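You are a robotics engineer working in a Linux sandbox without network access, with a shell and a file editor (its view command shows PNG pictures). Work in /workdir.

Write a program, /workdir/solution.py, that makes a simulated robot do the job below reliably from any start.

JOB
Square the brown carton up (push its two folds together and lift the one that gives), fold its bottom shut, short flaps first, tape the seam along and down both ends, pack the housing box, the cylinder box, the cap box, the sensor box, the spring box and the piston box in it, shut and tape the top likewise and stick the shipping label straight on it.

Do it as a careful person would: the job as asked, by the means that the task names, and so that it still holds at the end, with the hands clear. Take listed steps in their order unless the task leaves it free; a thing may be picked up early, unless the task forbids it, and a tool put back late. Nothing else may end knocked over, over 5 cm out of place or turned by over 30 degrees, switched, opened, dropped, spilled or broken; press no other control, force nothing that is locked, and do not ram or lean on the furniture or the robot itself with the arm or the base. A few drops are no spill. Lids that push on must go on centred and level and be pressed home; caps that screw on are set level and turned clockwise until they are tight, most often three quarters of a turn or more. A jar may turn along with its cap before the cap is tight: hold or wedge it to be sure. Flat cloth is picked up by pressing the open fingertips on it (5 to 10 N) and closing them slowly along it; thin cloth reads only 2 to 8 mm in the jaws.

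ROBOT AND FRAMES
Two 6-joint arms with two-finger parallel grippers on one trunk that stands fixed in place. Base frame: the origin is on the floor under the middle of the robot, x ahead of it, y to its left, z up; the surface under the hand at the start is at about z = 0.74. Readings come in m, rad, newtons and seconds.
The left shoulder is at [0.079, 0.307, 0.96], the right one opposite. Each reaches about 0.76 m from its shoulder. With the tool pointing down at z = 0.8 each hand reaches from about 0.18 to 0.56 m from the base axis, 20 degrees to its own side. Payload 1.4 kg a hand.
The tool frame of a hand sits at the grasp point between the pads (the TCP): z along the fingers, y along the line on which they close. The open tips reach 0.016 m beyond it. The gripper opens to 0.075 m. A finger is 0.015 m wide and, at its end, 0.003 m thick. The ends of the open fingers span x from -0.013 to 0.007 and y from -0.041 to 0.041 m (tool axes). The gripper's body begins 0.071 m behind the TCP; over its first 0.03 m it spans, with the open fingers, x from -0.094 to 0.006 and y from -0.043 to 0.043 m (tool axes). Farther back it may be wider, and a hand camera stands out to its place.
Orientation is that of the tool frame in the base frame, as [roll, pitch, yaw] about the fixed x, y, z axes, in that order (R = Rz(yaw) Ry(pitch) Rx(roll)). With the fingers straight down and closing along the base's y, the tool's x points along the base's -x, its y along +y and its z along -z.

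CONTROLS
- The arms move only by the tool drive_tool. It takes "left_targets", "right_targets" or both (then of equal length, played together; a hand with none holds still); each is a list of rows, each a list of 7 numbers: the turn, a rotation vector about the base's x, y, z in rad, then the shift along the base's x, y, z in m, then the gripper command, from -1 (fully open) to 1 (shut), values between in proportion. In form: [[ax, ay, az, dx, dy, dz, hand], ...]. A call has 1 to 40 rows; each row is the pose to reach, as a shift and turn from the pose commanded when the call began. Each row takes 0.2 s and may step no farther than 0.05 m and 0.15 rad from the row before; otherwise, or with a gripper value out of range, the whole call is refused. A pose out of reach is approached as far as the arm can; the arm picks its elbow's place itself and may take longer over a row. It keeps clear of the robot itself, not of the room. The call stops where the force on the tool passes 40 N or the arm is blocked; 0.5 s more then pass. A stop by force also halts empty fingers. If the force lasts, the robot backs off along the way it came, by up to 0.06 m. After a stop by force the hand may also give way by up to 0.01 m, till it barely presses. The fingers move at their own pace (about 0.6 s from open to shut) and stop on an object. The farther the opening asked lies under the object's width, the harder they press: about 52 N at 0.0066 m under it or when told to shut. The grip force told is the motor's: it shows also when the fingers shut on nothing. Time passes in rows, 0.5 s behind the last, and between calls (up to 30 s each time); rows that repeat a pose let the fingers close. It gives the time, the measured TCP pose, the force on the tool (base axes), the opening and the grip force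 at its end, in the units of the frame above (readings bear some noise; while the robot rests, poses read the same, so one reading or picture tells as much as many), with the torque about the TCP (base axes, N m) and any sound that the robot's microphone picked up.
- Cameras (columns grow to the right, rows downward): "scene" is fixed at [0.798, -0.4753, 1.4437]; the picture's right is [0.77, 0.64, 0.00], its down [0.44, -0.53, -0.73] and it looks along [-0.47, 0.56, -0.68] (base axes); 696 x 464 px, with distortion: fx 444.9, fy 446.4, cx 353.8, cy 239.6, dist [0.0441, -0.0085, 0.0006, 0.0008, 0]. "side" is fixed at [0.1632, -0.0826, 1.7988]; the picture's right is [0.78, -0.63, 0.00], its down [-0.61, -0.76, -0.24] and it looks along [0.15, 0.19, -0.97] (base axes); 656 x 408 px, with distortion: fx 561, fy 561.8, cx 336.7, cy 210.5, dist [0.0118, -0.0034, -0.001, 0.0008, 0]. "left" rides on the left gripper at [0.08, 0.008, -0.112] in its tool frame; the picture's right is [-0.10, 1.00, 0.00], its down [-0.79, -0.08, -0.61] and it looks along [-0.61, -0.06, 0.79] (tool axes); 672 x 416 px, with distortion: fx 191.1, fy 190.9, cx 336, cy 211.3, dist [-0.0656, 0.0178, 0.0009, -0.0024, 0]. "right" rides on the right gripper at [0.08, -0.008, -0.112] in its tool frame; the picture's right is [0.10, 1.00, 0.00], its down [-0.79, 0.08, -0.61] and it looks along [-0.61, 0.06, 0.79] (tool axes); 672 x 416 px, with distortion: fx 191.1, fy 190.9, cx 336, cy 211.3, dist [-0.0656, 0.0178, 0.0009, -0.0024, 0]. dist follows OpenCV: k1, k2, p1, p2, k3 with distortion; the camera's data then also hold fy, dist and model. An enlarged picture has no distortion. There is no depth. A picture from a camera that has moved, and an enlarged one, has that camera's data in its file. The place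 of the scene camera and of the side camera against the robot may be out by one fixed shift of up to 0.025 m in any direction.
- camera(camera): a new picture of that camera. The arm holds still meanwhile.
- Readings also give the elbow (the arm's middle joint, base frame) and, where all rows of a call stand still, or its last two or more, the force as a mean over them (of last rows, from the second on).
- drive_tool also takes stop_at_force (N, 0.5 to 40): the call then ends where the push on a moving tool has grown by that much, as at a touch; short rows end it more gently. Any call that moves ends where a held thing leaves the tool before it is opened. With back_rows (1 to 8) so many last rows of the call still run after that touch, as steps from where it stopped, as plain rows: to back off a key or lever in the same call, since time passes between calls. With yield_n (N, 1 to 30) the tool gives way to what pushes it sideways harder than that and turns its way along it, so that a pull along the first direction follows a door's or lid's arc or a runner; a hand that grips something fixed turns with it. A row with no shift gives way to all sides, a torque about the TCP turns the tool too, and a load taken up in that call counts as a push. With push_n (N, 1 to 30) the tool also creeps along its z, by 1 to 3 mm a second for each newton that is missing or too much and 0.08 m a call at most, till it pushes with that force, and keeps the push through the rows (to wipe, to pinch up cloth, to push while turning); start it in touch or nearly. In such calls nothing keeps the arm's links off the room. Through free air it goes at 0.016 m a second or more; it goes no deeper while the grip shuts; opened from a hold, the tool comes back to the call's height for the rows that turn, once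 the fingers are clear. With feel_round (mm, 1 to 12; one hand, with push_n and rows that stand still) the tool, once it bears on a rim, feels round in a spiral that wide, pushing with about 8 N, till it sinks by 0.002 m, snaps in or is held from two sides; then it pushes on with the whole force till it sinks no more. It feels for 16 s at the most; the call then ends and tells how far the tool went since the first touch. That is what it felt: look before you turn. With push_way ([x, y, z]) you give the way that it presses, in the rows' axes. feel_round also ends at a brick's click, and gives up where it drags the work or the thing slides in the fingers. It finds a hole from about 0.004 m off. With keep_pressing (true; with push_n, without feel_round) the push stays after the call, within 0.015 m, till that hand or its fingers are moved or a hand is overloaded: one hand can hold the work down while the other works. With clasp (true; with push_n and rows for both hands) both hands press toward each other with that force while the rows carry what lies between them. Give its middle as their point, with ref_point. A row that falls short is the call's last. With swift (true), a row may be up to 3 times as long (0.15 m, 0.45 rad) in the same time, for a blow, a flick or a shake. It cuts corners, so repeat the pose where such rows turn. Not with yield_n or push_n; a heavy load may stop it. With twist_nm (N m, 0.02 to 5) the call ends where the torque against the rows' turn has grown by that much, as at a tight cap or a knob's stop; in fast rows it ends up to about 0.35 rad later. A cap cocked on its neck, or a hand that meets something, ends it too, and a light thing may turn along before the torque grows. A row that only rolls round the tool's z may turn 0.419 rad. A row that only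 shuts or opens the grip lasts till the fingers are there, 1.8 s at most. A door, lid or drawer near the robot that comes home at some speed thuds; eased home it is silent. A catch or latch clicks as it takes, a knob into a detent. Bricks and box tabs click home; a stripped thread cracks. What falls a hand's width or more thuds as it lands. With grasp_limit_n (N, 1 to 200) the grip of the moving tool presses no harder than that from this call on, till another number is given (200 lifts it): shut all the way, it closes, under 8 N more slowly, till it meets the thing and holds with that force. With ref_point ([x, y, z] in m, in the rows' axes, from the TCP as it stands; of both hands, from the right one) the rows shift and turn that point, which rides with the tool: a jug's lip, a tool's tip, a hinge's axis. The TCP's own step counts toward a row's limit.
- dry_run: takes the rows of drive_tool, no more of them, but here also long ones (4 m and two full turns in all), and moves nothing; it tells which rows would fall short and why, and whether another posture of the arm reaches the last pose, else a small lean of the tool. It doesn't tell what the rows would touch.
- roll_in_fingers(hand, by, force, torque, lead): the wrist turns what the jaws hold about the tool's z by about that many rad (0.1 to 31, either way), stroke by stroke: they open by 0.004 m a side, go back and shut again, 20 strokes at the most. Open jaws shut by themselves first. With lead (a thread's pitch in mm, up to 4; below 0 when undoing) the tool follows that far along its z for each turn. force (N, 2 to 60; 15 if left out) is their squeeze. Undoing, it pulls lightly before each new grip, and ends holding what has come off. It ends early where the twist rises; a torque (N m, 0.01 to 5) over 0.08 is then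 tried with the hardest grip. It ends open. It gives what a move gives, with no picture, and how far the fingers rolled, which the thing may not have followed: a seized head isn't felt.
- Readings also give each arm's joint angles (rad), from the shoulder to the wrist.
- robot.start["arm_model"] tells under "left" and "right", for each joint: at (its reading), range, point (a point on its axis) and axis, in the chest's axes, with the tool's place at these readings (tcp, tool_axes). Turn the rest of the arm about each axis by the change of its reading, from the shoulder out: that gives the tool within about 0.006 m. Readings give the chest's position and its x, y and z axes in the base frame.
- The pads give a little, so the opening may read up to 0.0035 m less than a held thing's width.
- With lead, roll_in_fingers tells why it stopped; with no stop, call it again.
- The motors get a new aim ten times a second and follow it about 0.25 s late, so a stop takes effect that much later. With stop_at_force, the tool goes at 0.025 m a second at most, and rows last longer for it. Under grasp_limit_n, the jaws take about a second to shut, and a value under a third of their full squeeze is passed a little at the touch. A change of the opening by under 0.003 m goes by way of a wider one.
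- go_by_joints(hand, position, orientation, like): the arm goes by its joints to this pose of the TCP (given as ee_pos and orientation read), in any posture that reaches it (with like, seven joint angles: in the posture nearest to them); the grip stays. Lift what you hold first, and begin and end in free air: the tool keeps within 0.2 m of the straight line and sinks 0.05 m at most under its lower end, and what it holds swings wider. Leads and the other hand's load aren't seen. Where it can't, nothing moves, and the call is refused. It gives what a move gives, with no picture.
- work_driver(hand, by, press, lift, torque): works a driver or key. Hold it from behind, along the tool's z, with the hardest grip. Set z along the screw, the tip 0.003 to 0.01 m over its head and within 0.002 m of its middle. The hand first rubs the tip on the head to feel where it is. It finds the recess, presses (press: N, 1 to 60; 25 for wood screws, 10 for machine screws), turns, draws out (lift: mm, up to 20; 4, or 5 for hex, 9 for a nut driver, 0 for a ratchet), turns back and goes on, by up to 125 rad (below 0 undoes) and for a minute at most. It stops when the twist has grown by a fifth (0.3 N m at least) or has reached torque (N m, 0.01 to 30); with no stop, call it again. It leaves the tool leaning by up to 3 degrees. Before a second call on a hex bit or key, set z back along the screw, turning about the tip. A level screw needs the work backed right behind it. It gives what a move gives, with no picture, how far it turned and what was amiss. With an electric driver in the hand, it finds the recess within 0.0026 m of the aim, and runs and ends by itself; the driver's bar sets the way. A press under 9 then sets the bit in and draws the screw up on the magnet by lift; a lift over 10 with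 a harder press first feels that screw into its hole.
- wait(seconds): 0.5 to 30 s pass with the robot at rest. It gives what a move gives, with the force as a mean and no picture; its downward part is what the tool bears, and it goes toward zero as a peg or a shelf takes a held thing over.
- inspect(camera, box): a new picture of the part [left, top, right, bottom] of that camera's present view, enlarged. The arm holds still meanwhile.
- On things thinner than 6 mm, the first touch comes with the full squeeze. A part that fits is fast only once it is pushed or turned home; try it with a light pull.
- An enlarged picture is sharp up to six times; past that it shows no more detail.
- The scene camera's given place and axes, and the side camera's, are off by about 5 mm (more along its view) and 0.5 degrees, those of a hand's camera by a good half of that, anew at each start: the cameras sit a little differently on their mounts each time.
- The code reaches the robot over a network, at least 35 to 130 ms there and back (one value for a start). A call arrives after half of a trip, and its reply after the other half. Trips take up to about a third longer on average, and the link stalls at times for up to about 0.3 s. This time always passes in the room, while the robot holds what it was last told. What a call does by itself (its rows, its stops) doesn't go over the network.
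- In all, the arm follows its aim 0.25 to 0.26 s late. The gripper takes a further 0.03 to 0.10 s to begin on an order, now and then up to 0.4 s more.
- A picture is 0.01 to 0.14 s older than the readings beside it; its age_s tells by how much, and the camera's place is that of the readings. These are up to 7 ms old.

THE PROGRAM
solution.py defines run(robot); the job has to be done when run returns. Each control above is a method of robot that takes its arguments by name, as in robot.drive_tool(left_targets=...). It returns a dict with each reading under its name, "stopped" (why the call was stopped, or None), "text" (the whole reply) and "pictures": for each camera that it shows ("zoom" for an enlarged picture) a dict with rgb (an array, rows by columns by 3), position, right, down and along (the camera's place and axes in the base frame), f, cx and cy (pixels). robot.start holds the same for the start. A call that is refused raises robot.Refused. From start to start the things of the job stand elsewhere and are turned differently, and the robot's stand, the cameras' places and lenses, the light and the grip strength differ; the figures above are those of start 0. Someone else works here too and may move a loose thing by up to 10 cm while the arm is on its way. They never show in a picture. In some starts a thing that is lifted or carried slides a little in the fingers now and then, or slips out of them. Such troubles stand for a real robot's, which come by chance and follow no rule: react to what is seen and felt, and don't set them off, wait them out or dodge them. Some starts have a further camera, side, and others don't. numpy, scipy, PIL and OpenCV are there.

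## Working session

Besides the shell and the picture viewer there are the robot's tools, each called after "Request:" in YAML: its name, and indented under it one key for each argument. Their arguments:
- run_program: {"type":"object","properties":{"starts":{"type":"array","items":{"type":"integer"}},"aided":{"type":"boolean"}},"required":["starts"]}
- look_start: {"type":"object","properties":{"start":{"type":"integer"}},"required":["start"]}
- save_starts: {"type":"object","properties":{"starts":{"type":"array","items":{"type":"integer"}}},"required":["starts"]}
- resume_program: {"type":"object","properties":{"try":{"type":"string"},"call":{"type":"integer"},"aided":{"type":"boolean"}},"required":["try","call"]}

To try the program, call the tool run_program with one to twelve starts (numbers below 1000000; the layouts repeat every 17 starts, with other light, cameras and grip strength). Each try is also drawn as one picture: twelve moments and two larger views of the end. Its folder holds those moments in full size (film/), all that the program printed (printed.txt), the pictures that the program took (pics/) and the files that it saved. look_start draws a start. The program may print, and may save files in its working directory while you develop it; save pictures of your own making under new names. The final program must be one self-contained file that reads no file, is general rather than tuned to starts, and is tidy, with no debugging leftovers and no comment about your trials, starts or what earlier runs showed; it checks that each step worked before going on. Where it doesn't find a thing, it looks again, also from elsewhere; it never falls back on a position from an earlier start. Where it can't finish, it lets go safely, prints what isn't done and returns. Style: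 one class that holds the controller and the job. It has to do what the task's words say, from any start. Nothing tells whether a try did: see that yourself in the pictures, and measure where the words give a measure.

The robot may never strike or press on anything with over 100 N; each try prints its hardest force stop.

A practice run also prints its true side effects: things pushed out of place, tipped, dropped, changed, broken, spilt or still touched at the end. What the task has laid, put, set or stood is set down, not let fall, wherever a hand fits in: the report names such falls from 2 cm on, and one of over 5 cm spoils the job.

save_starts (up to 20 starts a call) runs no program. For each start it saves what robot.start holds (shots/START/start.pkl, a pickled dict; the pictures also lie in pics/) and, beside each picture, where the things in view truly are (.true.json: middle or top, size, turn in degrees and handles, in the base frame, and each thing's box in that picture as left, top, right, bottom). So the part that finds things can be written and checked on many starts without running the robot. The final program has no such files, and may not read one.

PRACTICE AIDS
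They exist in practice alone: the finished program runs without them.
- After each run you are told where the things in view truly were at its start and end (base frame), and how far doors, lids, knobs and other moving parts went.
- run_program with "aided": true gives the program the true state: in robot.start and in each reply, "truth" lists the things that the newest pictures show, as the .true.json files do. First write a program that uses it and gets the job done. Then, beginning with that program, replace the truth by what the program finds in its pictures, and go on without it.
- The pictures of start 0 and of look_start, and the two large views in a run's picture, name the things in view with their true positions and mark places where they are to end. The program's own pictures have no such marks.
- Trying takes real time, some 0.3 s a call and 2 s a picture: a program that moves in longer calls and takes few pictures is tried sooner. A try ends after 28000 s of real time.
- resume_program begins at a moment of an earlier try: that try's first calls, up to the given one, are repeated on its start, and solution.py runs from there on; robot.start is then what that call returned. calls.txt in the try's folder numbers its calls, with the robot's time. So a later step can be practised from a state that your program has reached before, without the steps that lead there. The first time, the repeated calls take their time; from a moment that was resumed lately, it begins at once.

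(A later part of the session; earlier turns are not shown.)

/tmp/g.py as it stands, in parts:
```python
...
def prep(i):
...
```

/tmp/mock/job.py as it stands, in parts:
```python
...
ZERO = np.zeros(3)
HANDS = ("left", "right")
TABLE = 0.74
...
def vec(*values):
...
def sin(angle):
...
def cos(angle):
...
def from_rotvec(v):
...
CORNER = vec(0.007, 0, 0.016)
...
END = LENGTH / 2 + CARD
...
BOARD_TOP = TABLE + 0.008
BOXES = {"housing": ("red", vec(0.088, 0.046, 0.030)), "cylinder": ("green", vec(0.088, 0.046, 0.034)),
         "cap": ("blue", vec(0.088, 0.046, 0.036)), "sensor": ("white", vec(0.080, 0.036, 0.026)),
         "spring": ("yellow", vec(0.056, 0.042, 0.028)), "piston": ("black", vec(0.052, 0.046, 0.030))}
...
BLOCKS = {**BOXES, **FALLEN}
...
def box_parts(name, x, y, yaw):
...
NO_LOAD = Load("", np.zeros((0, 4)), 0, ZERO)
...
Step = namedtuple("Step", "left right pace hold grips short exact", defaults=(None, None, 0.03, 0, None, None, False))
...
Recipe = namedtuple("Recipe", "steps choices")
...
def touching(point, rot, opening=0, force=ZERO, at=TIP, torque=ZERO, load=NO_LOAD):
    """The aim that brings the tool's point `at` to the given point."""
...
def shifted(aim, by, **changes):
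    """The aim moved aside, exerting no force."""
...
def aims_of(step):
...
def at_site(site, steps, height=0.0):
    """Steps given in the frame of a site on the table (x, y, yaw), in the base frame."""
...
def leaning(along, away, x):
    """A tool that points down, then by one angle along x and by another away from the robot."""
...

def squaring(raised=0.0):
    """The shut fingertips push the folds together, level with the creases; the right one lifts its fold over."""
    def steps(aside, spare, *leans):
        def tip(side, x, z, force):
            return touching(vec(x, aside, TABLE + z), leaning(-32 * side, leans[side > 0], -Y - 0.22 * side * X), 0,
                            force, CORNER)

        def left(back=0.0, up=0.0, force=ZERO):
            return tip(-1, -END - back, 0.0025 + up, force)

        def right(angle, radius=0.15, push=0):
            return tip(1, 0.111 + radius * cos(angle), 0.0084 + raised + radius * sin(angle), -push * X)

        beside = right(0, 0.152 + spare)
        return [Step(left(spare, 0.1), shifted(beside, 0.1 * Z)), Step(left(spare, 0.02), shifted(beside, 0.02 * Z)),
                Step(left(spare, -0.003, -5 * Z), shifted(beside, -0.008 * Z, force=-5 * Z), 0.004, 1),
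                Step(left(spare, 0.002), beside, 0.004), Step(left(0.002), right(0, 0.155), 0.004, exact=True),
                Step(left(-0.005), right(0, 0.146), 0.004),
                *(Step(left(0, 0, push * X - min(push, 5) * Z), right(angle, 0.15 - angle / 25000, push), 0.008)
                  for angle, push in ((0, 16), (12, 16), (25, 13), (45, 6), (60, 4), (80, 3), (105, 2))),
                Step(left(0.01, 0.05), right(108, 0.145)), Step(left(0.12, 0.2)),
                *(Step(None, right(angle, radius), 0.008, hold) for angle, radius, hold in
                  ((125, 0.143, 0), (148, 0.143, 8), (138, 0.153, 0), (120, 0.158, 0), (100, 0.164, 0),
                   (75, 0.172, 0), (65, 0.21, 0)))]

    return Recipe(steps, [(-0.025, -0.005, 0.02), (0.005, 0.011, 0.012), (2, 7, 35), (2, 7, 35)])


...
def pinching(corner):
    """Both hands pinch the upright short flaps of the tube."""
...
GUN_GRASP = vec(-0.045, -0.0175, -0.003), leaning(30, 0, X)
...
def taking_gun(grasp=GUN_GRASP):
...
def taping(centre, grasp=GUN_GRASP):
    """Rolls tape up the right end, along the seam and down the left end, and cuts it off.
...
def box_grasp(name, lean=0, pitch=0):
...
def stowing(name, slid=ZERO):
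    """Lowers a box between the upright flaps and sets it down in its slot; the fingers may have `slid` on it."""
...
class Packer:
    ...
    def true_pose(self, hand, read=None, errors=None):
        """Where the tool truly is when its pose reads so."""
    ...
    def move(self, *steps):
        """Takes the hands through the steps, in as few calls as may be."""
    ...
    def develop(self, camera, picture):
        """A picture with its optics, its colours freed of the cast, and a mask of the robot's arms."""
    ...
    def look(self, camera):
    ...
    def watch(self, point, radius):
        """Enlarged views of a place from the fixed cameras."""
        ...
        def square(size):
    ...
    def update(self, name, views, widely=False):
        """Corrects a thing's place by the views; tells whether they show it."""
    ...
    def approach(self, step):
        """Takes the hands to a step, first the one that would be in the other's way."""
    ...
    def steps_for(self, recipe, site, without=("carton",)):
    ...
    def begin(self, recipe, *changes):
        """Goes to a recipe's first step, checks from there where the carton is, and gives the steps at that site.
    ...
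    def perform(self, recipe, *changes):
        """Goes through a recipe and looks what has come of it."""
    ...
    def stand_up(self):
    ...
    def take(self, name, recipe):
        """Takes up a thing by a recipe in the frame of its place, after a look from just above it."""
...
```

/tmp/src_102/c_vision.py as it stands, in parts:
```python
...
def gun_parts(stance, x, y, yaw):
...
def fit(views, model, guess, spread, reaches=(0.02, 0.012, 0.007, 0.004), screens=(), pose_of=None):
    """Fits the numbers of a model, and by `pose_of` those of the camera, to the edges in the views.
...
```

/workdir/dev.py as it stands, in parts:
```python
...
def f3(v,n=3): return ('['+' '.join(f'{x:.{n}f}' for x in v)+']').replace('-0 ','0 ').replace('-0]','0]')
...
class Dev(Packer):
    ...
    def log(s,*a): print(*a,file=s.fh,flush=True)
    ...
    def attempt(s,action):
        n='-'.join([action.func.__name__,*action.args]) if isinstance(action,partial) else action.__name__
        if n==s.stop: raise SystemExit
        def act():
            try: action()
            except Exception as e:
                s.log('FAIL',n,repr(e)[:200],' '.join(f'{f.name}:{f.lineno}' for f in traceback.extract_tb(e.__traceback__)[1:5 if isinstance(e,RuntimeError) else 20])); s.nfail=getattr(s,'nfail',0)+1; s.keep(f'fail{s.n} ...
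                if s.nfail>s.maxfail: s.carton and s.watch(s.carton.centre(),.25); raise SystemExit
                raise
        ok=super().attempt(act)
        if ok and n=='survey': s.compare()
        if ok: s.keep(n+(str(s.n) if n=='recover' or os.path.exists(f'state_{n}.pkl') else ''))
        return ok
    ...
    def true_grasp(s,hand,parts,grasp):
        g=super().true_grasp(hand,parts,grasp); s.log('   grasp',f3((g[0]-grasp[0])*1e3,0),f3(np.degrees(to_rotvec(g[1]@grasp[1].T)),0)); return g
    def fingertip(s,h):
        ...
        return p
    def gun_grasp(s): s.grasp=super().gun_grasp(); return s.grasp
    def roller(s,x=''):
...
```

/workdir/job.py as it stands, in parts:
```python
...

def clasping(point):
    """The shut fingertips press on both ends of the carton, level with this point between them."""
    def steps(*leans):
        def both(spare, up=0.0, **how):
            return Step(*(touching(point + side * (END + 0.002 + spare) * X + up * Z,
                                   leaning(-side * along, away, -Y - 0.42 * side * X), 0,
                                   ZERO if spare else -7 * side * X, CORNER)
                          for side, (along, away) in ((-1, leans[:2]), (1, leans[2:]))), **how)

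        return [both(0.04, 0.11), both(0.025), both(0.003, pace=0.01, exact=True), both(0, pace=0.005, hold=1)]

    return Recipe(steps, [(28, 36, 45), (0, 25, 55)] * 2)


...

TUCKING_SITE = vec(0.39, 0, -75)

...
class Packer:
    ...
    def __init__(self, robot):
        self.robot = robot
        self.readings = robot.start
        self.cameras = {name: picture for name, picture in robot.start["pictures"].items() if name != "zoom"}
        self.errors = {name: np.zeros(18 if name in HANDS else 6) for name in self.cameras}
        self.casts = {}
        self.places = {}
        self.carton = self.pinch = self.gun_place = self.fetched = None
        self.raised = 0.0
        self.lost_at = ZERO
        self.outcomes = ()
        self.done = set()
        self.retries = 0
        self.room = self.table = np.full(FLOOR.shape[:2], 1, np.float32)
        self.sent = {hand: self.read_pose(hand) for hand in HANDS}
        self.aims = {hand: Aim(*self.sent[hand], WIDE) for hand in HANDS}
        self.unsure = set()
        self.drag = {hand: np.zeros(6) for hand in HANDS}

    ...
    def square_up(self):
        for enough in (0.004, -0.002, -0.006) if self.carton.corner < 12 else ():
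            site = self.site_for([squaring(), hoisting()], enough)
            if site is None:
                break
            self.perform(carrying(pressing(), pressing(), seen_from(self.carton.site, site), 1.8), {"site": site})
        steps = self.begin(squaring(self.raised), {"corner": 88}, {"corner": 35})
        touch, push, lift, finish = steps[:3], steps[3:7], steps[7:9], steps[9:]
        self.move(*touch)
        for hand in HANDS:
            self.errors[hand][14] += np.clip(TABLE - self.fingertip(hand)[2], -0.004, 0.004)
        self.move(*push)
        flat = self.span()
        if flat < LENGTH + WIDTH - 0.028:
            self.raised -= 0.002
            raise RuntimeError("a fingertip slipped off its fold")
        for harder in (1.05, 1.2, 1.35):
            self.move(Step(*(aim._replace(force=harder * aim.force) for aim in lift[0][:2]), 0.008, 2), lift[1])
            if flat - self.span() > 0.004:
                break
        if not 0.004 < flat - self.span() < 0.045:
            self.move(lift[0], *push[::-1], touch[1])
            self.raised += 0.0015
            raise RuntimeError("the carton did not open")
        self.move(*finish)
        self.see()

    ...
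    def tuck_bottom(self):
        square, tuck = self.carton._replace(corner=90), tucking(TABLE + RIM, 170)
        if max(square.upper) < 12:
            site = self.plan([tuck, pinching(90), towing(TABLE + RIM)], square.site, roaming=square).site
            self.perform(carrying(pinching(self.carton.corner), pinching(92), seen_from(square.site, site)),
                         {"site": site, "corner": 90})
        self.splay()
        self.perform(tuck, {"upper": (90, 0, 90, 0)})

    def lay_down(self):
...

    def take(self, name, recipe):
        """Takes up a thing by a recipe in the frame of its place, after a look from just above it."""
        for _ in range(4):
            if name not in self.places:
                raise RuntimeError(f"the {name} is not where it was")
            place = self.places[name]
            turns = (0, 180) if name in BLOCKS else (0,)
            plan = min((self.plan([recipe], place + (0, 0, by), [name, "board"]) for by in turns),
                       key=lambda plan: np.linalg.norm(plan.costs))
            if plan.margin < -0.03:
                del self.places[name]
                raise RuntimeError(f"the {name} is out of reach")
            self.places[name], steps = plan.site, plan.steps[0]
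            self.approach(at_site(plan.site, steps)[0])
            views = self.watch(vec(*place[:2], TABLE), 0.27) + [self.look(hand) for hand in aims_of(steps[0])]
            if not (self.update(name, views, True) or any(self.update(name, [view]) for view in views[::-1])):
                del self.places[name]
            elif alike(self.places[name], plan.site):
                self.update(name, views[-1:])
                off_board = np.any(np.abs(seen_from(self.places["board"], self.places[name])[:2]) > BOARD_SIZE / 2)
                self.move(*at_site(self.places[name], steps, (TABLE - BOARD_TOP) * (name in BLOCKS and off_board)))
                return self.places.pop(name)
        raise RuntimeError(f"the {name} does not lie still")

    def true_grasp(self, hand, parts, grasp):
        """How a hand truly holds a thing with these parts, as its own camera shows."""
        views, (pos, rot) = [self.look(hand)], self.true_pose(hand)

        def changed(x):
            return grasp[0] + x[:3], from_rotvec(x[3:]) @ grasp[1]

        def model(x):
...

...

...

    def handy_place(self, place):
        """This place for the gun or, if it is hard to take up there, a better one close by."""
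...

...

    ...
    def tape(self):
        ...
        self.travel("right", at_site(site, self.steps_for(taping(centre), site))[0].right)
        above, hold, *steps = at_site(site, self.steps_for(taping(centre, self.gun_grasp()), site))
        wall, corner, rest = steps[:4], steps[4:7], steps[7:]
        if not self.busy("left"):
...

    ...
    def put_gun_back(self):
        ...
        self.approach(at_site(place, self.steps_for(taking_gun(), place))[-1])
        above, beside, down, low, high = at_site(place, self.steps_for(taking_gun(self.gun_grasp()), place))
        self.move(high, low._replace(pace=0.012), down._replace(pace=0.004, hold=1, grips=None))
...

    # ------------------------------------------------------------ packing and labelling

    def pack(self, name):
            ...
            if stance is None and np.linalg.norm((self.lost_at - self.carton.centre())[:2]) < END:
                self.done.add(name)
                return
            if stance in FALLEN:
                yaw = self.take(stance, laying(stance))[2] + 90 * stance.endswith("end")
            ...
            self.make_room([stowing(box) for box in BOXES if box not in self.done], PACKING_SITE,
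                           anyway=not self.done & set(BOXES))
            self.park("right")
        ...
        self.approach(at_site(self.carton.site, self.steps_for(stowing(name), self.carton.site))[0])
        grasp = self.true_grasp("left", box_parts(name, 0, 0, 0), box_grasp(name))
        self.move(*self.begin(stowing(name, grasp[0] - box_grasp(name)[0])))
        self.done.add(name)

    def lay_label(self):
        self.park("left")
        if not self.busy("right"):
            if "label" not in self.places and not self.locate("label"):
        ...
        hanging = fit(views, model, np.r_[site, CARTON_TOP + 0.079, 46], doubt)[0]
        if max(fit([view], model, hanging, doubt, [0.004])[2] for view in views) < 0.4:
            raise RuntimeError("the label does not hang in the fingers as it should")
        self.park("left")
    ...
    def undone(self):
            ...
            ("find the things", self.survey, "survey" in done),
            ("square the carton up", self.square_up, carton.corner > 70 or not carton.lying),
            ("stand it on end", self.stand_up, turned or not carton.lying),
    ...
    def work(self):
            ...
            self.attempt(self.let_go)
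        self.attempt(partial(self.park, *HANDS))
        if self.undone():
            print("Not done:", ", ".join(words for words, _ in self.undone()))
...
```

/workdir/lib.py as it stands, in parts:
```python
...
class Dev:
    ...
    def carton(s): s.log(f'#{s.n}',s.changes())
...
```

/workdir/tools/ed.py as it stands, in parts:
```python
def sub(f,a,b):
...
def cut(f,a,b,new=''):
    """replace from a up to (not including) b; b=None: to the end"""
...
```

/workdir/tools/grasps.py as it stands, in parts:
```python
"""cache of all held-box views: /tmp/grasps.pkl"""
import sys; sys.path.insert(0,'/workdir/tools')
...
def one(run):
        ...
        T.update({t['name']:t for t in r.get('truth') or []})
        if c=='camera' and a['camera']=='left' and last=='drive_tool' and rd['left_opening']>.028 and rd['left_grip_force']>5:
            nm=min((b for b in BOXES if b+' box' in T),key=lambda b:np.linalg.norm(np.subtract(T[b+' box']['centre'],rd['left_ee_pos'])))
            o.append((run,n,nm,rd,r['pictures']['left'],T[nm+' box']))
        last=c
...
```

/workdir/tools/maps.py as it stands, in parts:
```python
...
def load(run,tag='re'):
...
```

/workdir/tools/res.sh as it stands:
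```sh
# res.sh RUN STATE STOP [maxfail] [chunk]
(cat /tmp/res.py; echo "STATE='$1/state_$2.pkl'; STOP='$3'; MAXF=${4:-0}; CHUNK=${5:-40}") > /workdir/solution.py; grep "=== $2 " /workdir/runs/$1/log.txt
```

```bash
cd /workdir; sed -e "s/a\['camera'\]=='left' and last=='drive_tool' and rd\['left_opening'\]>.028 and rd\['left_grip_force'\]>5/a['camera']=='right' and last=='drive_tool' and .015<rd['right_opening']<.035 and rd['right_grip_force']>5/" -e "s/nm=min(.*/nm='gun'/" -e "s/r\['pictures'\]\['left'\],T\[nm+' box'\]/r['pictures']['right'],T['red tape gun']/" -e "s/grasps.pkl/ggrasps.pkl/g" tools/grasps.py > /tmp/gg.py; python3 /tmp/gg.py; sed -n '/^ROLLER/,/^def label_parts/p' src/c_vision.py | head -40; cat > /tmp/g2.py <<'E'
import sys; sys.path.insert(0,'/workdir/tools')
from views import *
from multiprocessing import Pool
G=pickle.load(open('/tmp/ggrasps.pkl','rb'))
def one(i):
    run,n,nm,rd,pic,t=G[i]; d=Dev(None,f'/workdir/runs/{run}/state_survey.pkl'); d.readings=rd; d.log=lambda *a:0
    v=d.develop('right',{**pic,'rgb':cv2.imdecode(pic['rgb'],1)}); pos,rot=d.true_pose('right'); grasp=GUN_GRASP; tr=(rot@grasp[1].T).T@(pos-t['centre']-d.gauge); parts=gun_parts('gun',0,0,0)
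    def model(x):
        axes=rot@(from_rotvec(x[3:])@grasp[1]).T
        return [p._replace(pos=pos-axes@(grasp[0]+x[:3]),rot=axes) for p in parts]
    o=[]
    for x0 in (0,.015,-.015,-.03,-.045,-.06,-.075,.03,.045):
        x,_,sh=fit([v],model,np.r_[x0,np.zeros(5)],(0.008,0.001,0.004,0.015,0.06,0.015))
        o.append((sh,x[0]*1e3,x[2]*1e3,np.degrees(x[4])))
    return np.array(o),(tr[0]-grasp[0][0])*1e3
if __name__=='__main__':
    R=Pool(2).map(one,range(len(G))); A=np.array([r[0] for r in R])
    for k in range(9): print(k,'share',f3(np.percentile(A[:,k,0],(0,10,50,90,100)),2),'x',f3(np.percentile(A[:,k,1],(0,10,50,90,100)),0))
    for g,(o,t) in zip(G,R):
        b=o[o[:,0].argmax()]
        if o[0,0]<.45 or abs(b[1])>9: print(*g[:2],f'true{t:.0f} nom',f3(o[0]*(100,1,1,1),0),'best',f3(b*(100,1,1,1),0))
E
time python3 /tmp/g2.py
```

```text
154
ROLLER, ROLLER_RADIUS = vec(0.142, -0.049, 0), 0.011
GUN = [(block(-0.15, -0.025, -0.0275, -0.0075, -0.015, 0.015), "red"),
       (disc(0.035, 0.0095, 0.053, -0.024, 0.024), "card"), (disc(0.035, 0.0095, 0.037, -0.0245, 0.0245), "red"),
       (block(0.115, 0.15, -0.06, -0.024, -0.026, 0.027), ""),
       (prism([(-0.037, -0.032), (0.145, -0.057), (0.15, -0.047), (0.07, 0.023), (-0.037, 0.023)], -0.029, -0.026), "")]

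# The ways in which the gun may rest, each a quarter turn on from the one before: its roll and its pitch.
GUN_STANCES = {"gun": (0, 0), "gun on roller": (90, 6), "gun on hub": (180, 0), "gun on roll": (270, 22)}


def resting_gun(stance, tipped=0):
    """The gun's position and turn in the frame of its place, when it is tipped so far from a stance."""
    roll, pitch = GUN_STANCES[stance]
    rot = turn(X, tipped) @ turn(Y, -pitch) @ turn(X, roll)
    return (TABLE - min((shape.starts @ rot[2]).min() for shape, _ in GUN)) * Z, rot


def gun_parts(stance, x, y, yaw):
    pos, rot = resting_gun(stance)
    return [Part(shape, pos + vec(x, y, 0), turn(Z, yaw) @ rot, colour) for shape, colour in GUN]


# The label's frame: x along its length, away from the end that sticks out of the feeder.
LABEL_LENGTH, LABEL_WIDTH, FEEDER_HEIGHT = 0.114, 0.076, 0.075
LABEL = block(-LABEL_LENGTH / 2, LABEL_LENGTH / 2, -LABEL_WIDTH / 2, LABEL_WIDTH / 2, -0.0002, 0.0002)
FEEDER = block(-0.034, 0.084, -0.06, 0.06, -FEEDER_HEIGHT, -0.001)


def label_parts(middle, slope, x, y, yaw):
0 share [0.76 0.81 0.85 0.89 0.91] x [-11 -4 -2 0 1]
1 share [0.75 0.80 0.84 0.88 0.91] x [-11 -4 -1 0 2]
2 share [0.76 0.81 0.86 0.89 0.91] x [-11 -4 -2 -1 1]
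3 share [0.07 0.18 0.46 0.90 0.92] x [-30 -21 -8 -3 -2]
4 share [0.00 0.04 0.09 0.13 0.17] x [-50 -48 -45 -41 -38]
5 share [0.03 0.06 0.12 0.13 0.16] x [-60 -60 -57 -55 -54]
6 share [0.10 0.11 0.15 0.18 0.21] x [-86 -83 -75 -75 -75]
7 share [0.03 0.08 0.72 0.84 0.88] x [-3 -1 0 21 29]
8 share [0.01 0.03 0.03 0.06 0.09] x [35 40 43 47 52]
100_start140 303 true-11 nom [80 -11 -1 0] best [82 -10 -1 -1]
100_start140 329 true-10 nom [89 -11 0 -1] best [91 -11 -1 -1]
101_start157 273 true-9 nom [87 -9 2 -4] best [89 -10 2 -4]
real	0m13.352s
user	0m25.055s
sys	0m0.570s
```

```bash
cd /workdir; cat tools/ed.py; sed -n '/^def label_parts/,/^SOUGHT/p' src/c_vision.py; sed -n '/^class Carton/,/^def flat_carton/p' src/c_vision.py; grep -n "^JOINT_\|^TOOL_GIVE\|^TRIES" src/*.py; cat /tmp/res.py
```

```text
def sub(f,a,b):
    f='/workdir/'+(f if f.endswith('.py') else [x for x in __import__('glob').glob('src/*.py',root_dir='/workdir') if f in x][0]); s=open(f).read(); assert s.count(a)==1,(f,a,s.count(a)); open(f,'w').write(s.replace(a,b))
def cut(f,a,b,new=''):
    """replace from a up to (not including) b; b=None: to the end"""
    f='/workdir/'+(f if f.endswith('.py') else [x for x in __import__('glob').glob('src/*.py',root_dir='/workdir') if f in x][0]); s=open(f).read(); assert s.count(a)==1,(f,a,s.count(a)); i=s.index(a); j=s.index(b,i+1) if b else len(s); open(f,'w').write(s[:i]+new+s[j:]); return s[i:j]
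def label_parts(middle, slope, x, y, yaw):
    """A label with its middle at this point of a site's frame."""
    return [Part(LABEL, vec(x, y, 0) + turn(Z, yaw) @ middle, turn(Z, yaw) @ turn(Y, slope), "paper")]


def feeder_parts(x, y, yaw):
    label, = label_parts((TABLE + FEEDER_HEIGHT) * Z, 0, x, y, yaw)
    return [label, label._replace(shape=FEEDER, colour="")]


# A thing's model by x, y and yaw; the colour, width and height of the patch that it shows; how many
# such patches are worth a closer look; and the yaws to try.
Thing = namedtuple("Thing", "model colour width height patches yaws")
THINGS = {"carton": Thing(flat_parts, "card", 0.24, 0.01, 1, range(-180, 0, 6)),
          "board": Thing(board_parts, "card", 0.22, 0.008, 3, range(-180, 0, 6)),
          **{name: Thing(partial(box_parts, name), colour, 0.05, 0.01 + size[2] / 2, 4, range(-180, 0, 12))
             for name, (colour, size) in sorted(BLOCKS.items(), key=lambda item: item[1][0] == "white")},
          **{name: Thing(partial(gun_parts, name), "red", 0.16 if roll else 0.09, 0.053, 2, range(-180, 180, 6))
             for name, (roll, _) in GUN_STANCES.items()},
          "label": Thing(feeder_parts, "paper", 0.08, FEEDER_HEIGHT, 4, range(-110, 70, 10))}
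SOUGHT = [name for name in THINGS if " on " not in name]
class Carton(NamedTuple):
    """How the carton is: `upper` are the folds of the flaps that face up, or the robot while it lies."""
    site: np.ndarray
    corner: float = 2
    upper: tuple = (0, 0, 0, 0)
    lower: float = 0
    lying: bool = True

    def centre(self):
        if self.lying:
            slant = cos(self.corner) * heading(self.site[2]) + sin(self.corner) * Z
            return vec(*self.site[:2], TABLE + CARD) + WIDTH / 2 * slant
        return vec(*self.site[:2], TABLE + (FACE if self.lower else RIM))

    def parts(self):
        axes = turn(Z, self.site[2]) @ turn(X, 90 * self.lying)
        return carton_parts(self.centre(), axes, self.corner, self.upper, [self.lower] * 4)


def flat_carton(x, y, yaw):
src/a_geom.py:22:TRIES = 5
src/b_arm.py:7:JOINT_RANGE = np.array([[-2.583, 3.019], [-1.536, 2.059], [0.035, 3.054],
src/b_arm.py:9:JOINT_STIFFNESS = vec(80, 80, 80, 10, 10, 10)
src/b_arm.py:10:JOINT_GIVE, TOOL_GIVE = 0.3, 0.115
src/b_arm.py:12:JOINT_DRAG = vec(2.3, 6.3, 5.3, 3.5, 3.9, 4.0) / 1000
src/b_arm.py:13:JOINT_LEVER = vec(0.4, 0.4, 0.35, 0.3, 0.3, 0.3)
import sys; sys.path.insert(0,'/workdir')
from dev import *
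def run(robot):
    d=Dev(robot,'/workdir/runs/'+STATE); d.stop=STOP; d.maxfail=MAXF; d.chunk=CHUNK; d.work()
```

```bash
cd /workdir; cat > /tmp/e.py <<'E'
import sys; sys.path.insert(0,'/workdir/tools')
from ed import *
sub('e_moves','''def clasping(point):''','''def squaring_on(corner):
    """Goes on with a carton that has opened only to this angle."""
    def steps(*choice):
        whole = squaring().steps(*choice)
        rest = whole[7 + np.searchsorted((25, 45), corner):]
        return [Step(whole[0].left, shifted(rest[0].right, vec(0.02, 0, 0.08))),
                Step(whole[3].left, shifted(rest[0].right, 0.02 * X), 0.01, exact=True), *rest]

    return Recipe(steps, squaring().choices)


def clasping(point):''')
sub('e_moves','''TUCKING_SITE = ''','''def overbending(corner):
    """Both hands bend the corners of a tube that springs back far past square, and then set it square."""
    def steps(*leans):
        above, beside, down, _ = pinching(91).steps(*leans)
        far = Step(*(aim._replace(torque=0.2 * Z) for aim in pinching(130).steps(*leans)[-1][:2]), hold=10)
        return [*pinching(corner).steps(*leans), far, down._replace(hold=1), beside._replace(hold=3), above]

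    return Recipe(steps, pinching(corner).choices)


TUCKING_SITE = ''')
sub('h_carton','''        for enough in (0.004, -0.002, -0.006) if self.carton.corner < 12 else ():
''','''        changes = [{"corner": corner} for corner in (88, 62, 35)]
        if self.carton.corner > 12:
            self.perform(squaring_on(self.carton.corner), *changes)
            return
        for enough in (0.004, -0.002, -0.006):
''')
sub('h_carton','''squaring(self.raised), {"corner": 88}, {"corner": 35})''','''squaring(self.raised), *changes)''')
sub('h_carton','''                         {"site": site, "corner": 90})
''','''                         {"site": site, "corner": 90})
            if self.carton.corner < 86:
                self.perform(overbending(self.carton.corner), {"corner": 90})
''')
sub('i_job','carton.corner > 70','carton.corner > 58')
cut('h_carton','''    def take(self, name, recipe):''','''        for _ in range(4):''','''    def take(self, name, recipe):
        """Takes up a thing by a recipe in the frame of its place, after a look from just above it."""
''')
sub('h_carton','''                self.move(*at_site(self.places[name], steps, (TABLE - BOARD_TOP) * (name in BLOCKS and off_board)))
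                return self.places.pop(name)
''','''                steps = at_site(self.places[name], steps, (TABLE - BOARD_TOP) * (name in BLOCKS and off_board))
                self.taken = name, self.places[name], steps
                self.move(*steps)
                return self.places.pop(name)
''')
cut('h_carton','''    def true_grasp(self''','''    def handy_place''','''    def set_down(self, name, place, steps):
        """Lays a held thing at a place, going back through the steps that take it up there."""
        above, beside, down, low, high = steps
        self.approach(high)
        self.move(low._replace(pace=0.012), down._replace(pace=0.004, hold=1, grips=None))
        self.places[name] = place
        self.move(beside._replace(hold=3), above)
        self.update(name, [self.look(hand) for hand in aims_of(above)], True)

    def true_grasp(self, hand, parts, grasp):
        """How a hand truly holds a thing with these parts, as its own camera shows, or None if it does not."""
        views, (pos, rot) = [self.look(hand)], self.true_pose(hand)

        def changed(x):
            return grasp[0] + x[:3], from_rotvec(x[3:]) @ grasp[1]

        def model(x):
            axes = rot @ changed(x)[1].T
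            return [part._replace(pos=pos - axes @ changed(x)[0], rot=axes) for part in parts]

        found = [fit(views, model, np.r_[along, np.zeros(5)], (0.008, 0.001, 0.004, 0.015, 0.06, 0.015))[::2]
                 for along in np.linspace(-0.08, 0.08, 9)]
        x, share = max(found, key=lambda result: result[1] - 0.1 * (abs(result[0][0]) > 0.012))
        return changed(x) if share > 0.3 else None

    def gun_grasp(self):
        return self.true_grasp("right", gun_parts("gun", 0, 0, 0), GUN_GRASP)

''')
sub('h_carton','''        above, hold, *steps = at_site(site, self.steps_for(taping(centre, self.gun_grasp()), site))
''','''        grasp = self.gun_grasp()
        if grasp is None or np.linalg.norm(grasp[0] - GUN_GRASP[0]) > 0.018:
            raise RuntimeError("the tape gun does not sit in the hand as it should")
        above, hold, *steps = at_site(site, self.steps_for(taping(centre, grasp), site))
''')
cut('h_carton','''        above, beside, down, low, high = at_site(place, self.steps_for(taking_gun(self.gun''','''
    # ------------------------------------------------------------ packing''','''        self.set_down("gun", place, at_site(place, self.steps_for(taking_gun(self.gun_grasp() or GUN_GRASP), place)))
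''')
sub('h_carton','''anyway=not self.done & set(BOXES))''','''anyway=not (self.done & set(BOXES) or self.retries))''')
cut('h_carton','''        grasp = self.true_grasp("left"''','''        self.done.add(name)

    def lay_label''','''        grasp = self.true_grasp("left", box_parts(name, 0, 0, 0), box_grasp(name))
        slid = grasp[0] - box_grasp(name)[0] if grasp else ZERO
        if abs(slid[0]) > 0.012 or not (grasp or self.retries):
            self.set_down(*self.taken)
            raise RuntimeError(f"the {name} box does not sit in the hand as it should")
        self.move(*self.begin(stowing(name, slid)))
''')
sub('h_carton','''        if max(fit([view], model, hanging, doubt, [0.004])[2] for view in views) < 0.4:
''','''        share = max(fit([view], model, hanging, doubt, [0.004])[2] for view in views)
        if share < 0.4:
            if self.retries and share < 0.2 and self.update("label", self.watch(vec(*self.taken[1][:2], TABLE), 0.27)):
                self.aims["right"] = self.aims["right"]._replace(load=NO_LOAD)
''')
sub('f_core','self.gun_place = self.fetched = None','self.gun_place = self.fetched = self.taken = None')
sub('i_job','''        self.attempt(partial(self.park, *HANDS))
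''','''        if self.aims["left"].load.name:
            self.attempt(partial(self.set_down, *self.taken))
        self.attempt(partial(self.park, *HANDS))
''')
sub('dev.py',"g=super().true_grasp(hand,parts,grasp); s.log(","g=super().true_grasp(hand,parts,grasp); s.log('   grasp None') if not g else s.log(")
sub('dev.py',"s.grasp=super().gun_grasp(); return s.grasp","g=super().gun_grasp(); s.grasp=g or GUN_GRASP; return g")
sub('dev.py',"[action.func.__name__,*action.args]","[action.func.__name__,*(a for a in action.args if isinstance(a,str))]")
E
python3 /tmp/e.py; python3 tools/lint.py x
cat > /tmp/g3.py <<'E'
import sys; sys.path.insert(0,'/tmp')
from g import *
def two(i):
    d,v,nm,grasp,tr=prep(i); g=d.true_grasp('left',box_parts(nm,0,0,0),grasp)
    return (np.nan if g is None else (g[0][0]-grasp[0][0])*1e3),(tr[0]-grasp[0][0])*1e3
R=np.array(Pool(2).map(two,range(len(G))))
print(f3(np.nanpercentile(R[:,0],(0,5,50,95,99)),0))
for g,r in zip(G,R):
    if not abs(r[0])<8: print(g[:3],f3(r,0))
E
time python3 /tmp/g3.py; sh tools/res.sh 104_start197 recover98 seal-bottom 2
```

```text
undefined: set() {'site', 'corner', 'lower', 'lying', 'upper'} 2372 lines
unused: ['__init__']
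long: []
[-6 -4 -1 3 4]
('100_start135', 288, 'cylinder') [nan 6]
('104_start203', 230, 'cylinder') [53 58]
=== recover98 call 98 t=289 real=355 cpu=46
real	0m13.313s
user	0m23.850s
sys	0m1.607s
```

Request:
resume_program:
  try: "104_start197"
  call: 98
  aided: true

```text
start 197: the program ran to its end; ended at 487 s after 62 calls; force stops 0; side effects: none; picture: runs/105_start197/film.png
truly, at the start (base frame, m): brown carton middle [0.342, 0.166, 0.742], turned -91.0 degrees; housing box middle [0.381, 0.54, 0.763], turned -89.0 degrees; brown carton inside top [0.303, 0.167, 0.818], turned -91.0 degrees; cylinder box middle [0.379, 0.41, 0.765], turned -94.0 degrees; cap box middle [0.301, 0.542, 0.766], turned -92.0 degrees; sensor box middle [0.299, 0.412, 0.761], turned -88.0 degrees; spring box middle [0.228, 0.543, 0.762], turned -87.0 degrees; piston box middle [0.226, 0.413, 0.763], turned -93.0 degrees; shipping label middle [0.48, -0.303, 0.815], turned -110.0 degrees; brown carton back bottom flap middle [0.255, 0.018, 0.751], turned to 0.0 degrees (shut 90.0, open 0.0); brown carton back wall middle [0.339, 0.016, 0.751], turned to 178.0 degrees (shut 90.0, open 0.0); brown carton right bottom flap middle [0.258, -0.017, 0.744], turned to -0.0 degrees (shut 90.0, open 0.0); brown carton right wall middle [0.338, -0.019, 0.744], turned to 2.0 degrees (shut 90.0, open 0.0); order board middle [0.295, 0.474, 0.744], turned -91.0 degrees; brown carton back top flap middle [0.423, 0.014, 0.751], turned to 0.0 degrees (shut 90.0, open 0.0); brown carton front bottom flap middle [0.259, 0.168, 0.742], turned to 0.1 degrees (shut 90.0, open 0.0)
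truly, at the end (base frame, m): brown carton middle [0.291, 0.024, 0.861], turned -89.0 degrees; housing box middle [0.381, 0.541, 0.763], turned -89.0 degrees; brown carton inside top [0.368, 0.026, 0.901], turned -89.0 degrees; cylinder box middle [0.379, 0.411, 0.765], turned -94.0 degrees; cap box middle [0.301, 0.543, 0.766], turned -92.0 degrees; sensor box middle [0.299, 0.413, 0.761], turned -88.0 degrees; spring box middle [0.228, 0.544, 0.762], turned -87.0 degrees; piston box middle [0.226, 0.414, 0.763], turned -93.0 degrees; shipping label middle [0.48, -0.303, 0.815], turned -110.0 degrees; brown carton left bottom flap middle [0.365, 0.097, 0.893], turned to 104.8 degrees (shut 90.0, open 0.0); brown carton left wall middle [0.365, 0.134, 0.861], turned to 87.3 degrees (shut 90.0, open 0.0); brown carton right wall middle [0.37, -0.089, 0.861], turned to 87.3 degrees (shut 90.0, open 0.0); brown carton right bottom flap middle [0.371, -0.052, 0.893], turned to 105.2 degrees (shut 90.0, open 0.0); brown carton front bottom flap middle [0.291, 0.024, 0.945], turned to 0.0 degrees (shut 90.0, open 0.0); brown carton back bottom flap middle [0.444, 0.021, 0.945], turned to 0.8 degrees (shut 90.0, open 0.0); brown carton left top flap middle [0.365, 0.134, 0.782], turned to 0.0 degrees (shut 90.0, open 0.0)
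truly, parts that move: brown carton back bottom flap turns from 90 (shut) to 0 (open) degrees: 0 at the start, -1.3 to 0.9 on the way, 0.8 at the end; brown carton back wall turns from 90 (shut) to 0 (open) degrees: 178 at the start, 71.5 to 178 on the way, 92.7 at the end; brown carton right bottom flap turns from 90 (shut) to 0 (open) degrees: -0 at the start, -0.6 to 167.6 on the way, 105.2 at the end; brown carton right wall turns from 90 (shut) to 0 (open) degrees: 2 at the start, 2 to 108.5 on the way, 87.3 at the end; brown carton back top flap turns from 90 (shut) to 0 (open) degrees: 0 at the start, 0 to 0.2 on the way, 0.2 at the end; brown carton front bottom flap turns from 90 (shut) to 0 (open) degrees: 0.1 at the start, 0 to 0.1 on the way, 0 at the end; brown carton right top flap turns from 90 (shut) to 0 (open) degrees: -0 at the start, -0 to -0 on the way, -0 at the end; brown carton left bottom flap turns from 90 (shut) to 0 (open) degrees: 0 at the start, -0.4 to 171.6 on the way, 104.8 at the end
```

```bash
cd /workdir; cut -c1-170 runs/105_start197/log.txt | awk '!/^   fit/ || !s[$3 $4 $6]++'
```

```text
   plan tucking pinchin danglin m6 [328 77 -74] 15s
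   fit3 0.80 [416 159 -75] c59 [-1 -1 1 1] err[1 0 -1 0]
#105 perform L 
#106 perform L 
#107 perform L op2.6 carton[434 158 797 -73 27] lw=63
#108 perform L op2.6 carton[362 120 862 -74 60] lw=70
#109 perform LF[-6 2 -5] carton[256 115 861 -74 90] lw=68
   fit4 0.80 [330 108 -74] c68 [-1 -1 1 1] err[-1 1 0 0]
=== stand_up call 115 t=360 real=59 cpu=19
   plan tucking pinchin towing. m9 [367 24 -90] 10s
   fit4 0.88 [332 107 -74] c69 [0 0 0 1] err[1 -1 0 0]
#122 perform L op2.7 R op2.7 
#123 perform L RF[-5 -5 -5] carton[291 26 861 -89 90] lw=86
   fit4 0.79 [366 22 -89] c86 [-1 -1 0 1] err[0 0 0 0]
   fit4 0.92 [366 22 -89] c85 [-1 -1 0 0] err[0 -1 0 0]
#136 perform L op2.7 R op2.6 
#137 perform LF[5 -5 3] op2.7 R op2.6 carton[291 19 862 -88 90] lw=90
#138 perform L RF[-4 -2 -2] 
   fit4 0.82 [365 22 -88] c90 [-1 -1 0 1] err[-1 0 0 0]
   fit4 0.83 [366 22 -88] c90 [0 0 1 1] err[0 -1 0 0]
#151 perform Le[-1 -1 6] Re[0 -6 0] carton[292 16 862 -87 90] rbf=168 lbf=172 lw=87
#152 perform L RF[-8 -3 -5] carton[291 24 861 -89 90] lbf=105 rbf=105
   fit4 0.85 [366 22 -89] c87 [103 0 103 2] err[0 -1 0 0]
   fit4 0.56 [365 22 -89] c87 [-1 -1 2 2] err[0 0 0 0]
=== tuck_bottom call 158 t=485 real=159 cpu=38
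STOPPED
```

```bash
cd /workdir; cat > solution.py <<'E'
import sys; sys.path.insert(0,'/workdir')
from dev import *
def run(robot):
    d=Dev(robot,'/workdir/runs/104_start197/state_recover98.pkl'); d.maxfail=2; d.chunk=4
    d.perform(squaring_on(d.carton.corner),{"corner":88},{"corner":62})
    d.chunk=40; d.stand_up(); d.chunk=4
    d.perform(overbending(d.carton.corner),{"corner":90})
E
```

```text
(no output)
```

Request:
resume_program:
  try: "104_start197"
  call: 98
  aided: true

```text
start 197: the program crashed; ended at 431 s after 59 calls; force stops 0; side effects: pk carton right bottom is still touched; picture: runs/106_start197/film.png
truly, at the start (base frame, m): brown carton middle [0.342, 0.166, 0.742], turned -91.0 degrees; housing box middle [0.381, 0.54, 0.763], turned -89.0 degrees; brown carton inside top [0.303, 0.167, 0.818], turned -91.0 degrees; cylinder box middle [0.379, 0.41, 0.765], turned -94.0 degrees; cap box middle [0.301, 0.542, 0.766], turned -92.0 degrees; sensor box middle [0.299, 0.412, 0.761], turned -88.0 degrees; spring box middle [0.228, 0.543, 0.762], turned -87.0 degrees; piston box middle [0.226, 0.413, 0.763], turned -93.0 degrees; shipping label middle [0.48, -0.303, 0.815], turned -110.0 degrees; brown carton back bottom flap middle [0.255, 0.018, 0.751], turned to 0.0 degrees (shut 90.0, open 0.0); brown carton back wall middle [0.339, 0.016, 0.751], turned to 178.0 degrees (shut 90.0, open 0.0); brown carton right bottom flap middle [0.258, -0.017, 0.744], turned to -0.0 degrees (shut 90.0, open 0.0); brown carton right wall middle [0.338, -0.019, 0.744], turned to 2.0 degrees (shut 90.0, open 0.0); order board middle [0.295, 0.474, 0.744], turned -91.0 degrees; brown carton back top flap middle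 [0.423, 0.014, 0.751], turned to 0.0 degrees (shut 90.0, open 0.0); brown carton front bottom flap middle [0.259, 0.168, 0.742], turned to 0.1 degrees (shut 90.0, open 0.0)
truly, at the end (base frame, m): brown carton middle [0.31, 0.205, 0.878], turned -25.0 degrees; housing box middle [0.374, 0.56, 0.763], turned -85.0 degrees; brown carton inside top [0.366, 0.27, 0.863], turned -25.0 degrees; cylinder box middle [0.38, 0.43, 0.765], turned -90.0 degrees; cap box middle [0.294, 0.557, 0.766], turned -88.0 degrees; sensor box middle [0.3, 0.427, 0.761], turned -84.0 degrees; spring box middle [0.22, 0.553, 0.762], turned -83.0 degrees; piston box middle [0.227, 0.424, 0.763], turned -89.0 degrees; shipping label middle [0.48, -0.303, 0.815], turned -110.0 degrees; brown carton right bottom flap middle [0.421, 0.27, 1.003], turned to -1.5 degrees (shut 90.0, open 0.0); brown carton back bottom flap middle [0.44, 0.319, 0.908], turned to -0.6 degrees (shut 90.0, open 0.0); brown carton front bottom flap middle [0.291, 0.28, 0.91], turned to 0.0 degrees (shut 90.0, open 0.0); brown carton right wall middle [0.439, 0.198, 0.972], turned to 65.1 degrees (shut 90.0, open 0.0); brown carton back wall middle [0.459, 0.243, 0.877], turned to 114.9 degrees (shut 90.0, open 0.0); brown carton left bottom flap middle [0.312, 0.322, 0.813], turned to -0.2 degrees (shut 90.0, open 0.0); brown carton right top flap middle [0.457, 0.127, 0.94], turned to 1.2 degrees (shut 90.0, open 0.0)
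truly, parts that move: brown carton back bottom flap turns from 90 (shut) to 0 (open) degrees: 0 at the start, -7.3 to 0.2 on the way, -0.6 at the end; brown carton back wall turns from 90 (shut) to 0 (open) degrees: 178 at the start, 111 to 178 on the way, 114.9 at the end; brown carton right bottom flap turns from 90 (shut) to 0 (open) degrees: -0 at the start, -1.5 to 0.1 on the way, -1.5 at the end; brown carton right wall turns from 90 (shut) to 0 (open) degrees: 2 at the start, 2 to 69 on the way, 65.1 at the end; brown carton back top flap turns from 90 (shut) to 0 (open) degrees: 0 at the start, -1.3 to 0.2 on the way, -1.3 at the end; brown carton front bottom flap turns from 90 (shut) to 0 (open) degrees: 0.1 at the start, 0 to 0.1 on the way, 0 at the end; brown carton left bottom flap turns from 90 (shut) to 0 (open) degrees: 0 at the start, -0.2 to 0 on the way, -0.2 at the end; brown carton left wall turns from 90 (shut) to 0 (open) degrees: 59.3 at the start, 31.4 to 69 on the way, 63.7 at the end
Traceback (most recent call last):
  File "solution.py", line 6, in run
    d.chunk=40; d.stand_up(); d.chunk=4
                ~~~~~~~~~~^^
  File "/workdir/runs/106_start197/job.py", line 2006, in stand_up
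    self.perform(carrying(hoisting(self.carton.corner), dangling(), seen_from(self.carton.site, site)),
    ~~~~~~~~~~~~^^^^^^^^^^^^^^^^^^^^^^^^^^^^^^^^^^^^^^^^^^^^^^^^^^^^^^^^^^^^^^^^^^^^^^^^^^^^^^^^^^^^^^^
  File "/workdir/runs/106_start197/job.py", line 1954, in perform
    self.see()
    ~~~~~~~~^^
  File "/workdir/runs/106_start197/job.py", line 1905, in see
    raise RuntimeError("the carton is not as it should be")
RuntimeError: the carton is not as it should be
```

```bash
cd /workdir; cut -c1-170 runs/106_start197/log.txt | awk '!/^   fit/ || !s[$3 $4 $6]++'
```

```text
   fit4 0.75 [416 155 -75] c62 [1 0 -1 -3] err[0 -1 1 0]
#105 perform L R 
#106 perform L RF[5 2 1] 
#107 perform L R 
#108 perform L 
#109 perform L 
#110 perform L 
#111 perform Le[-3 -3 -3]F[2 2 4] Re[-11 14 3] 
#112 perform LF[-2 5 4] Re[-15 23 7] carton[417 157 742 -75 0]
#113 perform LF[0 4 4] Re[-8 15 5]F[-5 -3 -2] lw=69
#114 perform L Re[-9 14 6] 
#115 perform L Re[-6 12 5]F[-6 -3 0] 
#116 perform L Re[-5 9 4]F[-6 -5 -1] 
#117 perform L R lw=66
#118 perform L R 
#119 perform L Re[4 2 7] carton[417 161 742 -74 0]
#120 perform L Re[5 2 7] carton[406 210 742 -74 0] lw=55
#121 perform L Re[11 -1 13] carton[405 229 742 -76 0] lw=47
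#122 perform L Re[6 -2 4] carton[405 246 742 -80 0] lw=31
#123 perform L Re[6 -2 4] 
#124 perform L Re[6 -2 4] 
#125 perform L R lw=38
#126 perform L R 
#127 perform L R 
#128 perform L R 
#129 perform L R 
#130 perform L RF[-5 -1 -2] 
#131 perform L R 
#132 perform L RF[-6 -2 -2] 
#133 perform L R 
   fit4W 0.62 [404 244 -80] c41 [1 0 -2 -4] err[1 0 2 0]
   fit4W 0.68 [404 244 -80] c40 [2 -1 -2 -4] err[1 0 2 0]
   plan tucking pinchin danglin m4 [436 77 -79] 9s
   plan carryin m4  1s
#140 park RF[6 0 3] board[292 490 744 -87 0]
   fit3 0.88 [404 245 -80] c38 [-1 -1 -1 -2] err[1 -1 -1 0]
#146 perform L 
#147 perform L 
#148 perform Le[3 -4 6] op2.7 carton[441 253 809 -71 30] kbf=-7
#149 perform Le[5 -4 9] op2.5 carton[338 218 855 -74 55] kbf=-4
#150 perform LF[-10 2 -4] carton[373 167 861 -78 90] kbf=-1
#151 approac L carton[324 169 892 -37 111] lw=64
#152 approac LF[5 5 -1] carton[310 205 878 -25 113]
```

```bash
cd /workdir; cat > /tmp/e.py <<'E'
import sys; sys.path.insert(0,'/workdir/tools')
from ed import *
cut('e_moves','def squaring(raised=0.0):','def clasping(point):','''SQUARING_CHOICES = [(-0.025, -0.005, 0.02), (0.005, 0.011, 0.012), (2, 7, 35), (2, 7, 35)]


def on_folds(raised, aside, *leans):
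    """Functions for the aims of the shut fingertips: the left at its fold, the right on the arc of the other."""
    def tip(side, x, z, force):
        return touching(vec(x, aside, TABLE + z), leaning(-32 * side, leans[side > 0], -Y - 0.22 * side * X), 0,
                        force, CORNER)

    def left(back=0.0, up=0.0, force=ZERO):
        return tip(-1, -END - back, 0.0025 + up, force)

    def right(angle, radius=0.15, push=0):
        return tip(1, 0.111 + radius * cos(angle), 0.0084 + raised + radius * sin(angle), -push * X)

    return left, right


def squaring(raised=0.0):
    """The fingertips push the folds together, level with the creases; the right one lifts its fold over."""
    def steps(aside, spare, *leans):
        left, right = on_folds(raised, aside, *leans)
        beside = right(0, 0.152 + spare)
        return [Step(left(spare, 0.1), shifted(beside, 0.1 * Z)), Step(left(spare, 0.02), shifted(beside, 0.02 * Z)),
                Step(left(spare, -0.003, -5 * Z), shifted(beside, -0.008 * Z, force=-5 * Z), 0.004, 1),
                Step(left(spare, 0.002), beside, 0.004), Step(left(0.002), right(0, 0.155), 0.004, exact=True),
                Step(left(-0.005), right(0, 0.146), 0.004),
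                *(Step(left(0, 0, push * X - min(push, 5) * Z), right(angle, 0.15 - angle / 25000, push), 0.008)
                  for angle, push in ((0, 16), (12, 16), (25, 13), (45, 6), (60, 4), (80, 3), (105, 2))),
                Step(left(0.01, 0.05), right(108, 0.145)), Step(left(0.12, 0.2)),
                *(Step(None, right(angle, radius), 0.008, hold) for angle, radius, hold in
                  ((125, 0.143, 0), (148, 0.143, 8), (138, 0.153, 0), (120, 0.158, 0), (100, 0.164, 0),
                   (75, 0.172, 0), (65, 0.21, 0)))]

    return Recipe(steps, SQUARING_CHOICES)


def squaring_on(corner):
    """Goes on with a carton that has opened only to this angle: the right hand pushes on the wall below the fold."""
    def steps(aside, spare, *leans):
        left, right = on_folds(0, aside, *leans)
        beside, backing = shifted(right(0.7 * corner), 0.015 * X), left(0, 0, vec(4, 0, -5))
        return [Step(left(spare, 0.1), shifted(beside, 0.08 * Z)), Step(left(spare, 0.002), beside, 0.01, exact=True),
                Step(left(), right(0.7 * corner, 0.14), 0.005), Step(backing, right(max(corner, 50), 0.125, 4), 0.006),
                Step(backing, right(80, 0.12, 3), 0.006), Step(backing, right(108, 0.12, 2), 0.006, 15),
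                Step(left(spare, 0.002), right(55, 0.17), 0.01), Step(left(0.12, 0.2), right(60, 0.21))]

    return Recipe(steps, SQUARING_CHOICES)


''')
E
python3 /tmp/e.py; python3 tools/lint.py x; cat > solution.py <<'E'
import sys; sys.path.insert(0,'/workdir')
from dev import *
def run(robot):
    d=Dev(robot,'/workdir/runs/104_start197/state_recover98.pkl'); d.maxfail=2
    l,r=on_folds(0,0,7,7)
    def top(a,f=0,up=0): return Step(right=shifted(r(a),vec(-.04,0,up),force=-f*Z),pace=.01,hold=3)
    d.perform(Recipe(lambda:[top(62,0,.04),top(62),top(40,1),top(8,3),top(40,0,.03)],[]),{"corner":25})
    d.chunk=10
    d.perform(squaring_on(d.carton.corner),{"corner":88},{"corner":62})
    if d.carton.corner<58: return
    d.chunk=40; d.stand_up(); d.chunk=4
    d.perform(overbending(d.carton.corner),{"corner":90})
E
```

```text
undefined: set() {'lying', 'site', 'upper', 'lower', 'corner'} 2383 lines
unused: ['__init__']
long: []
```

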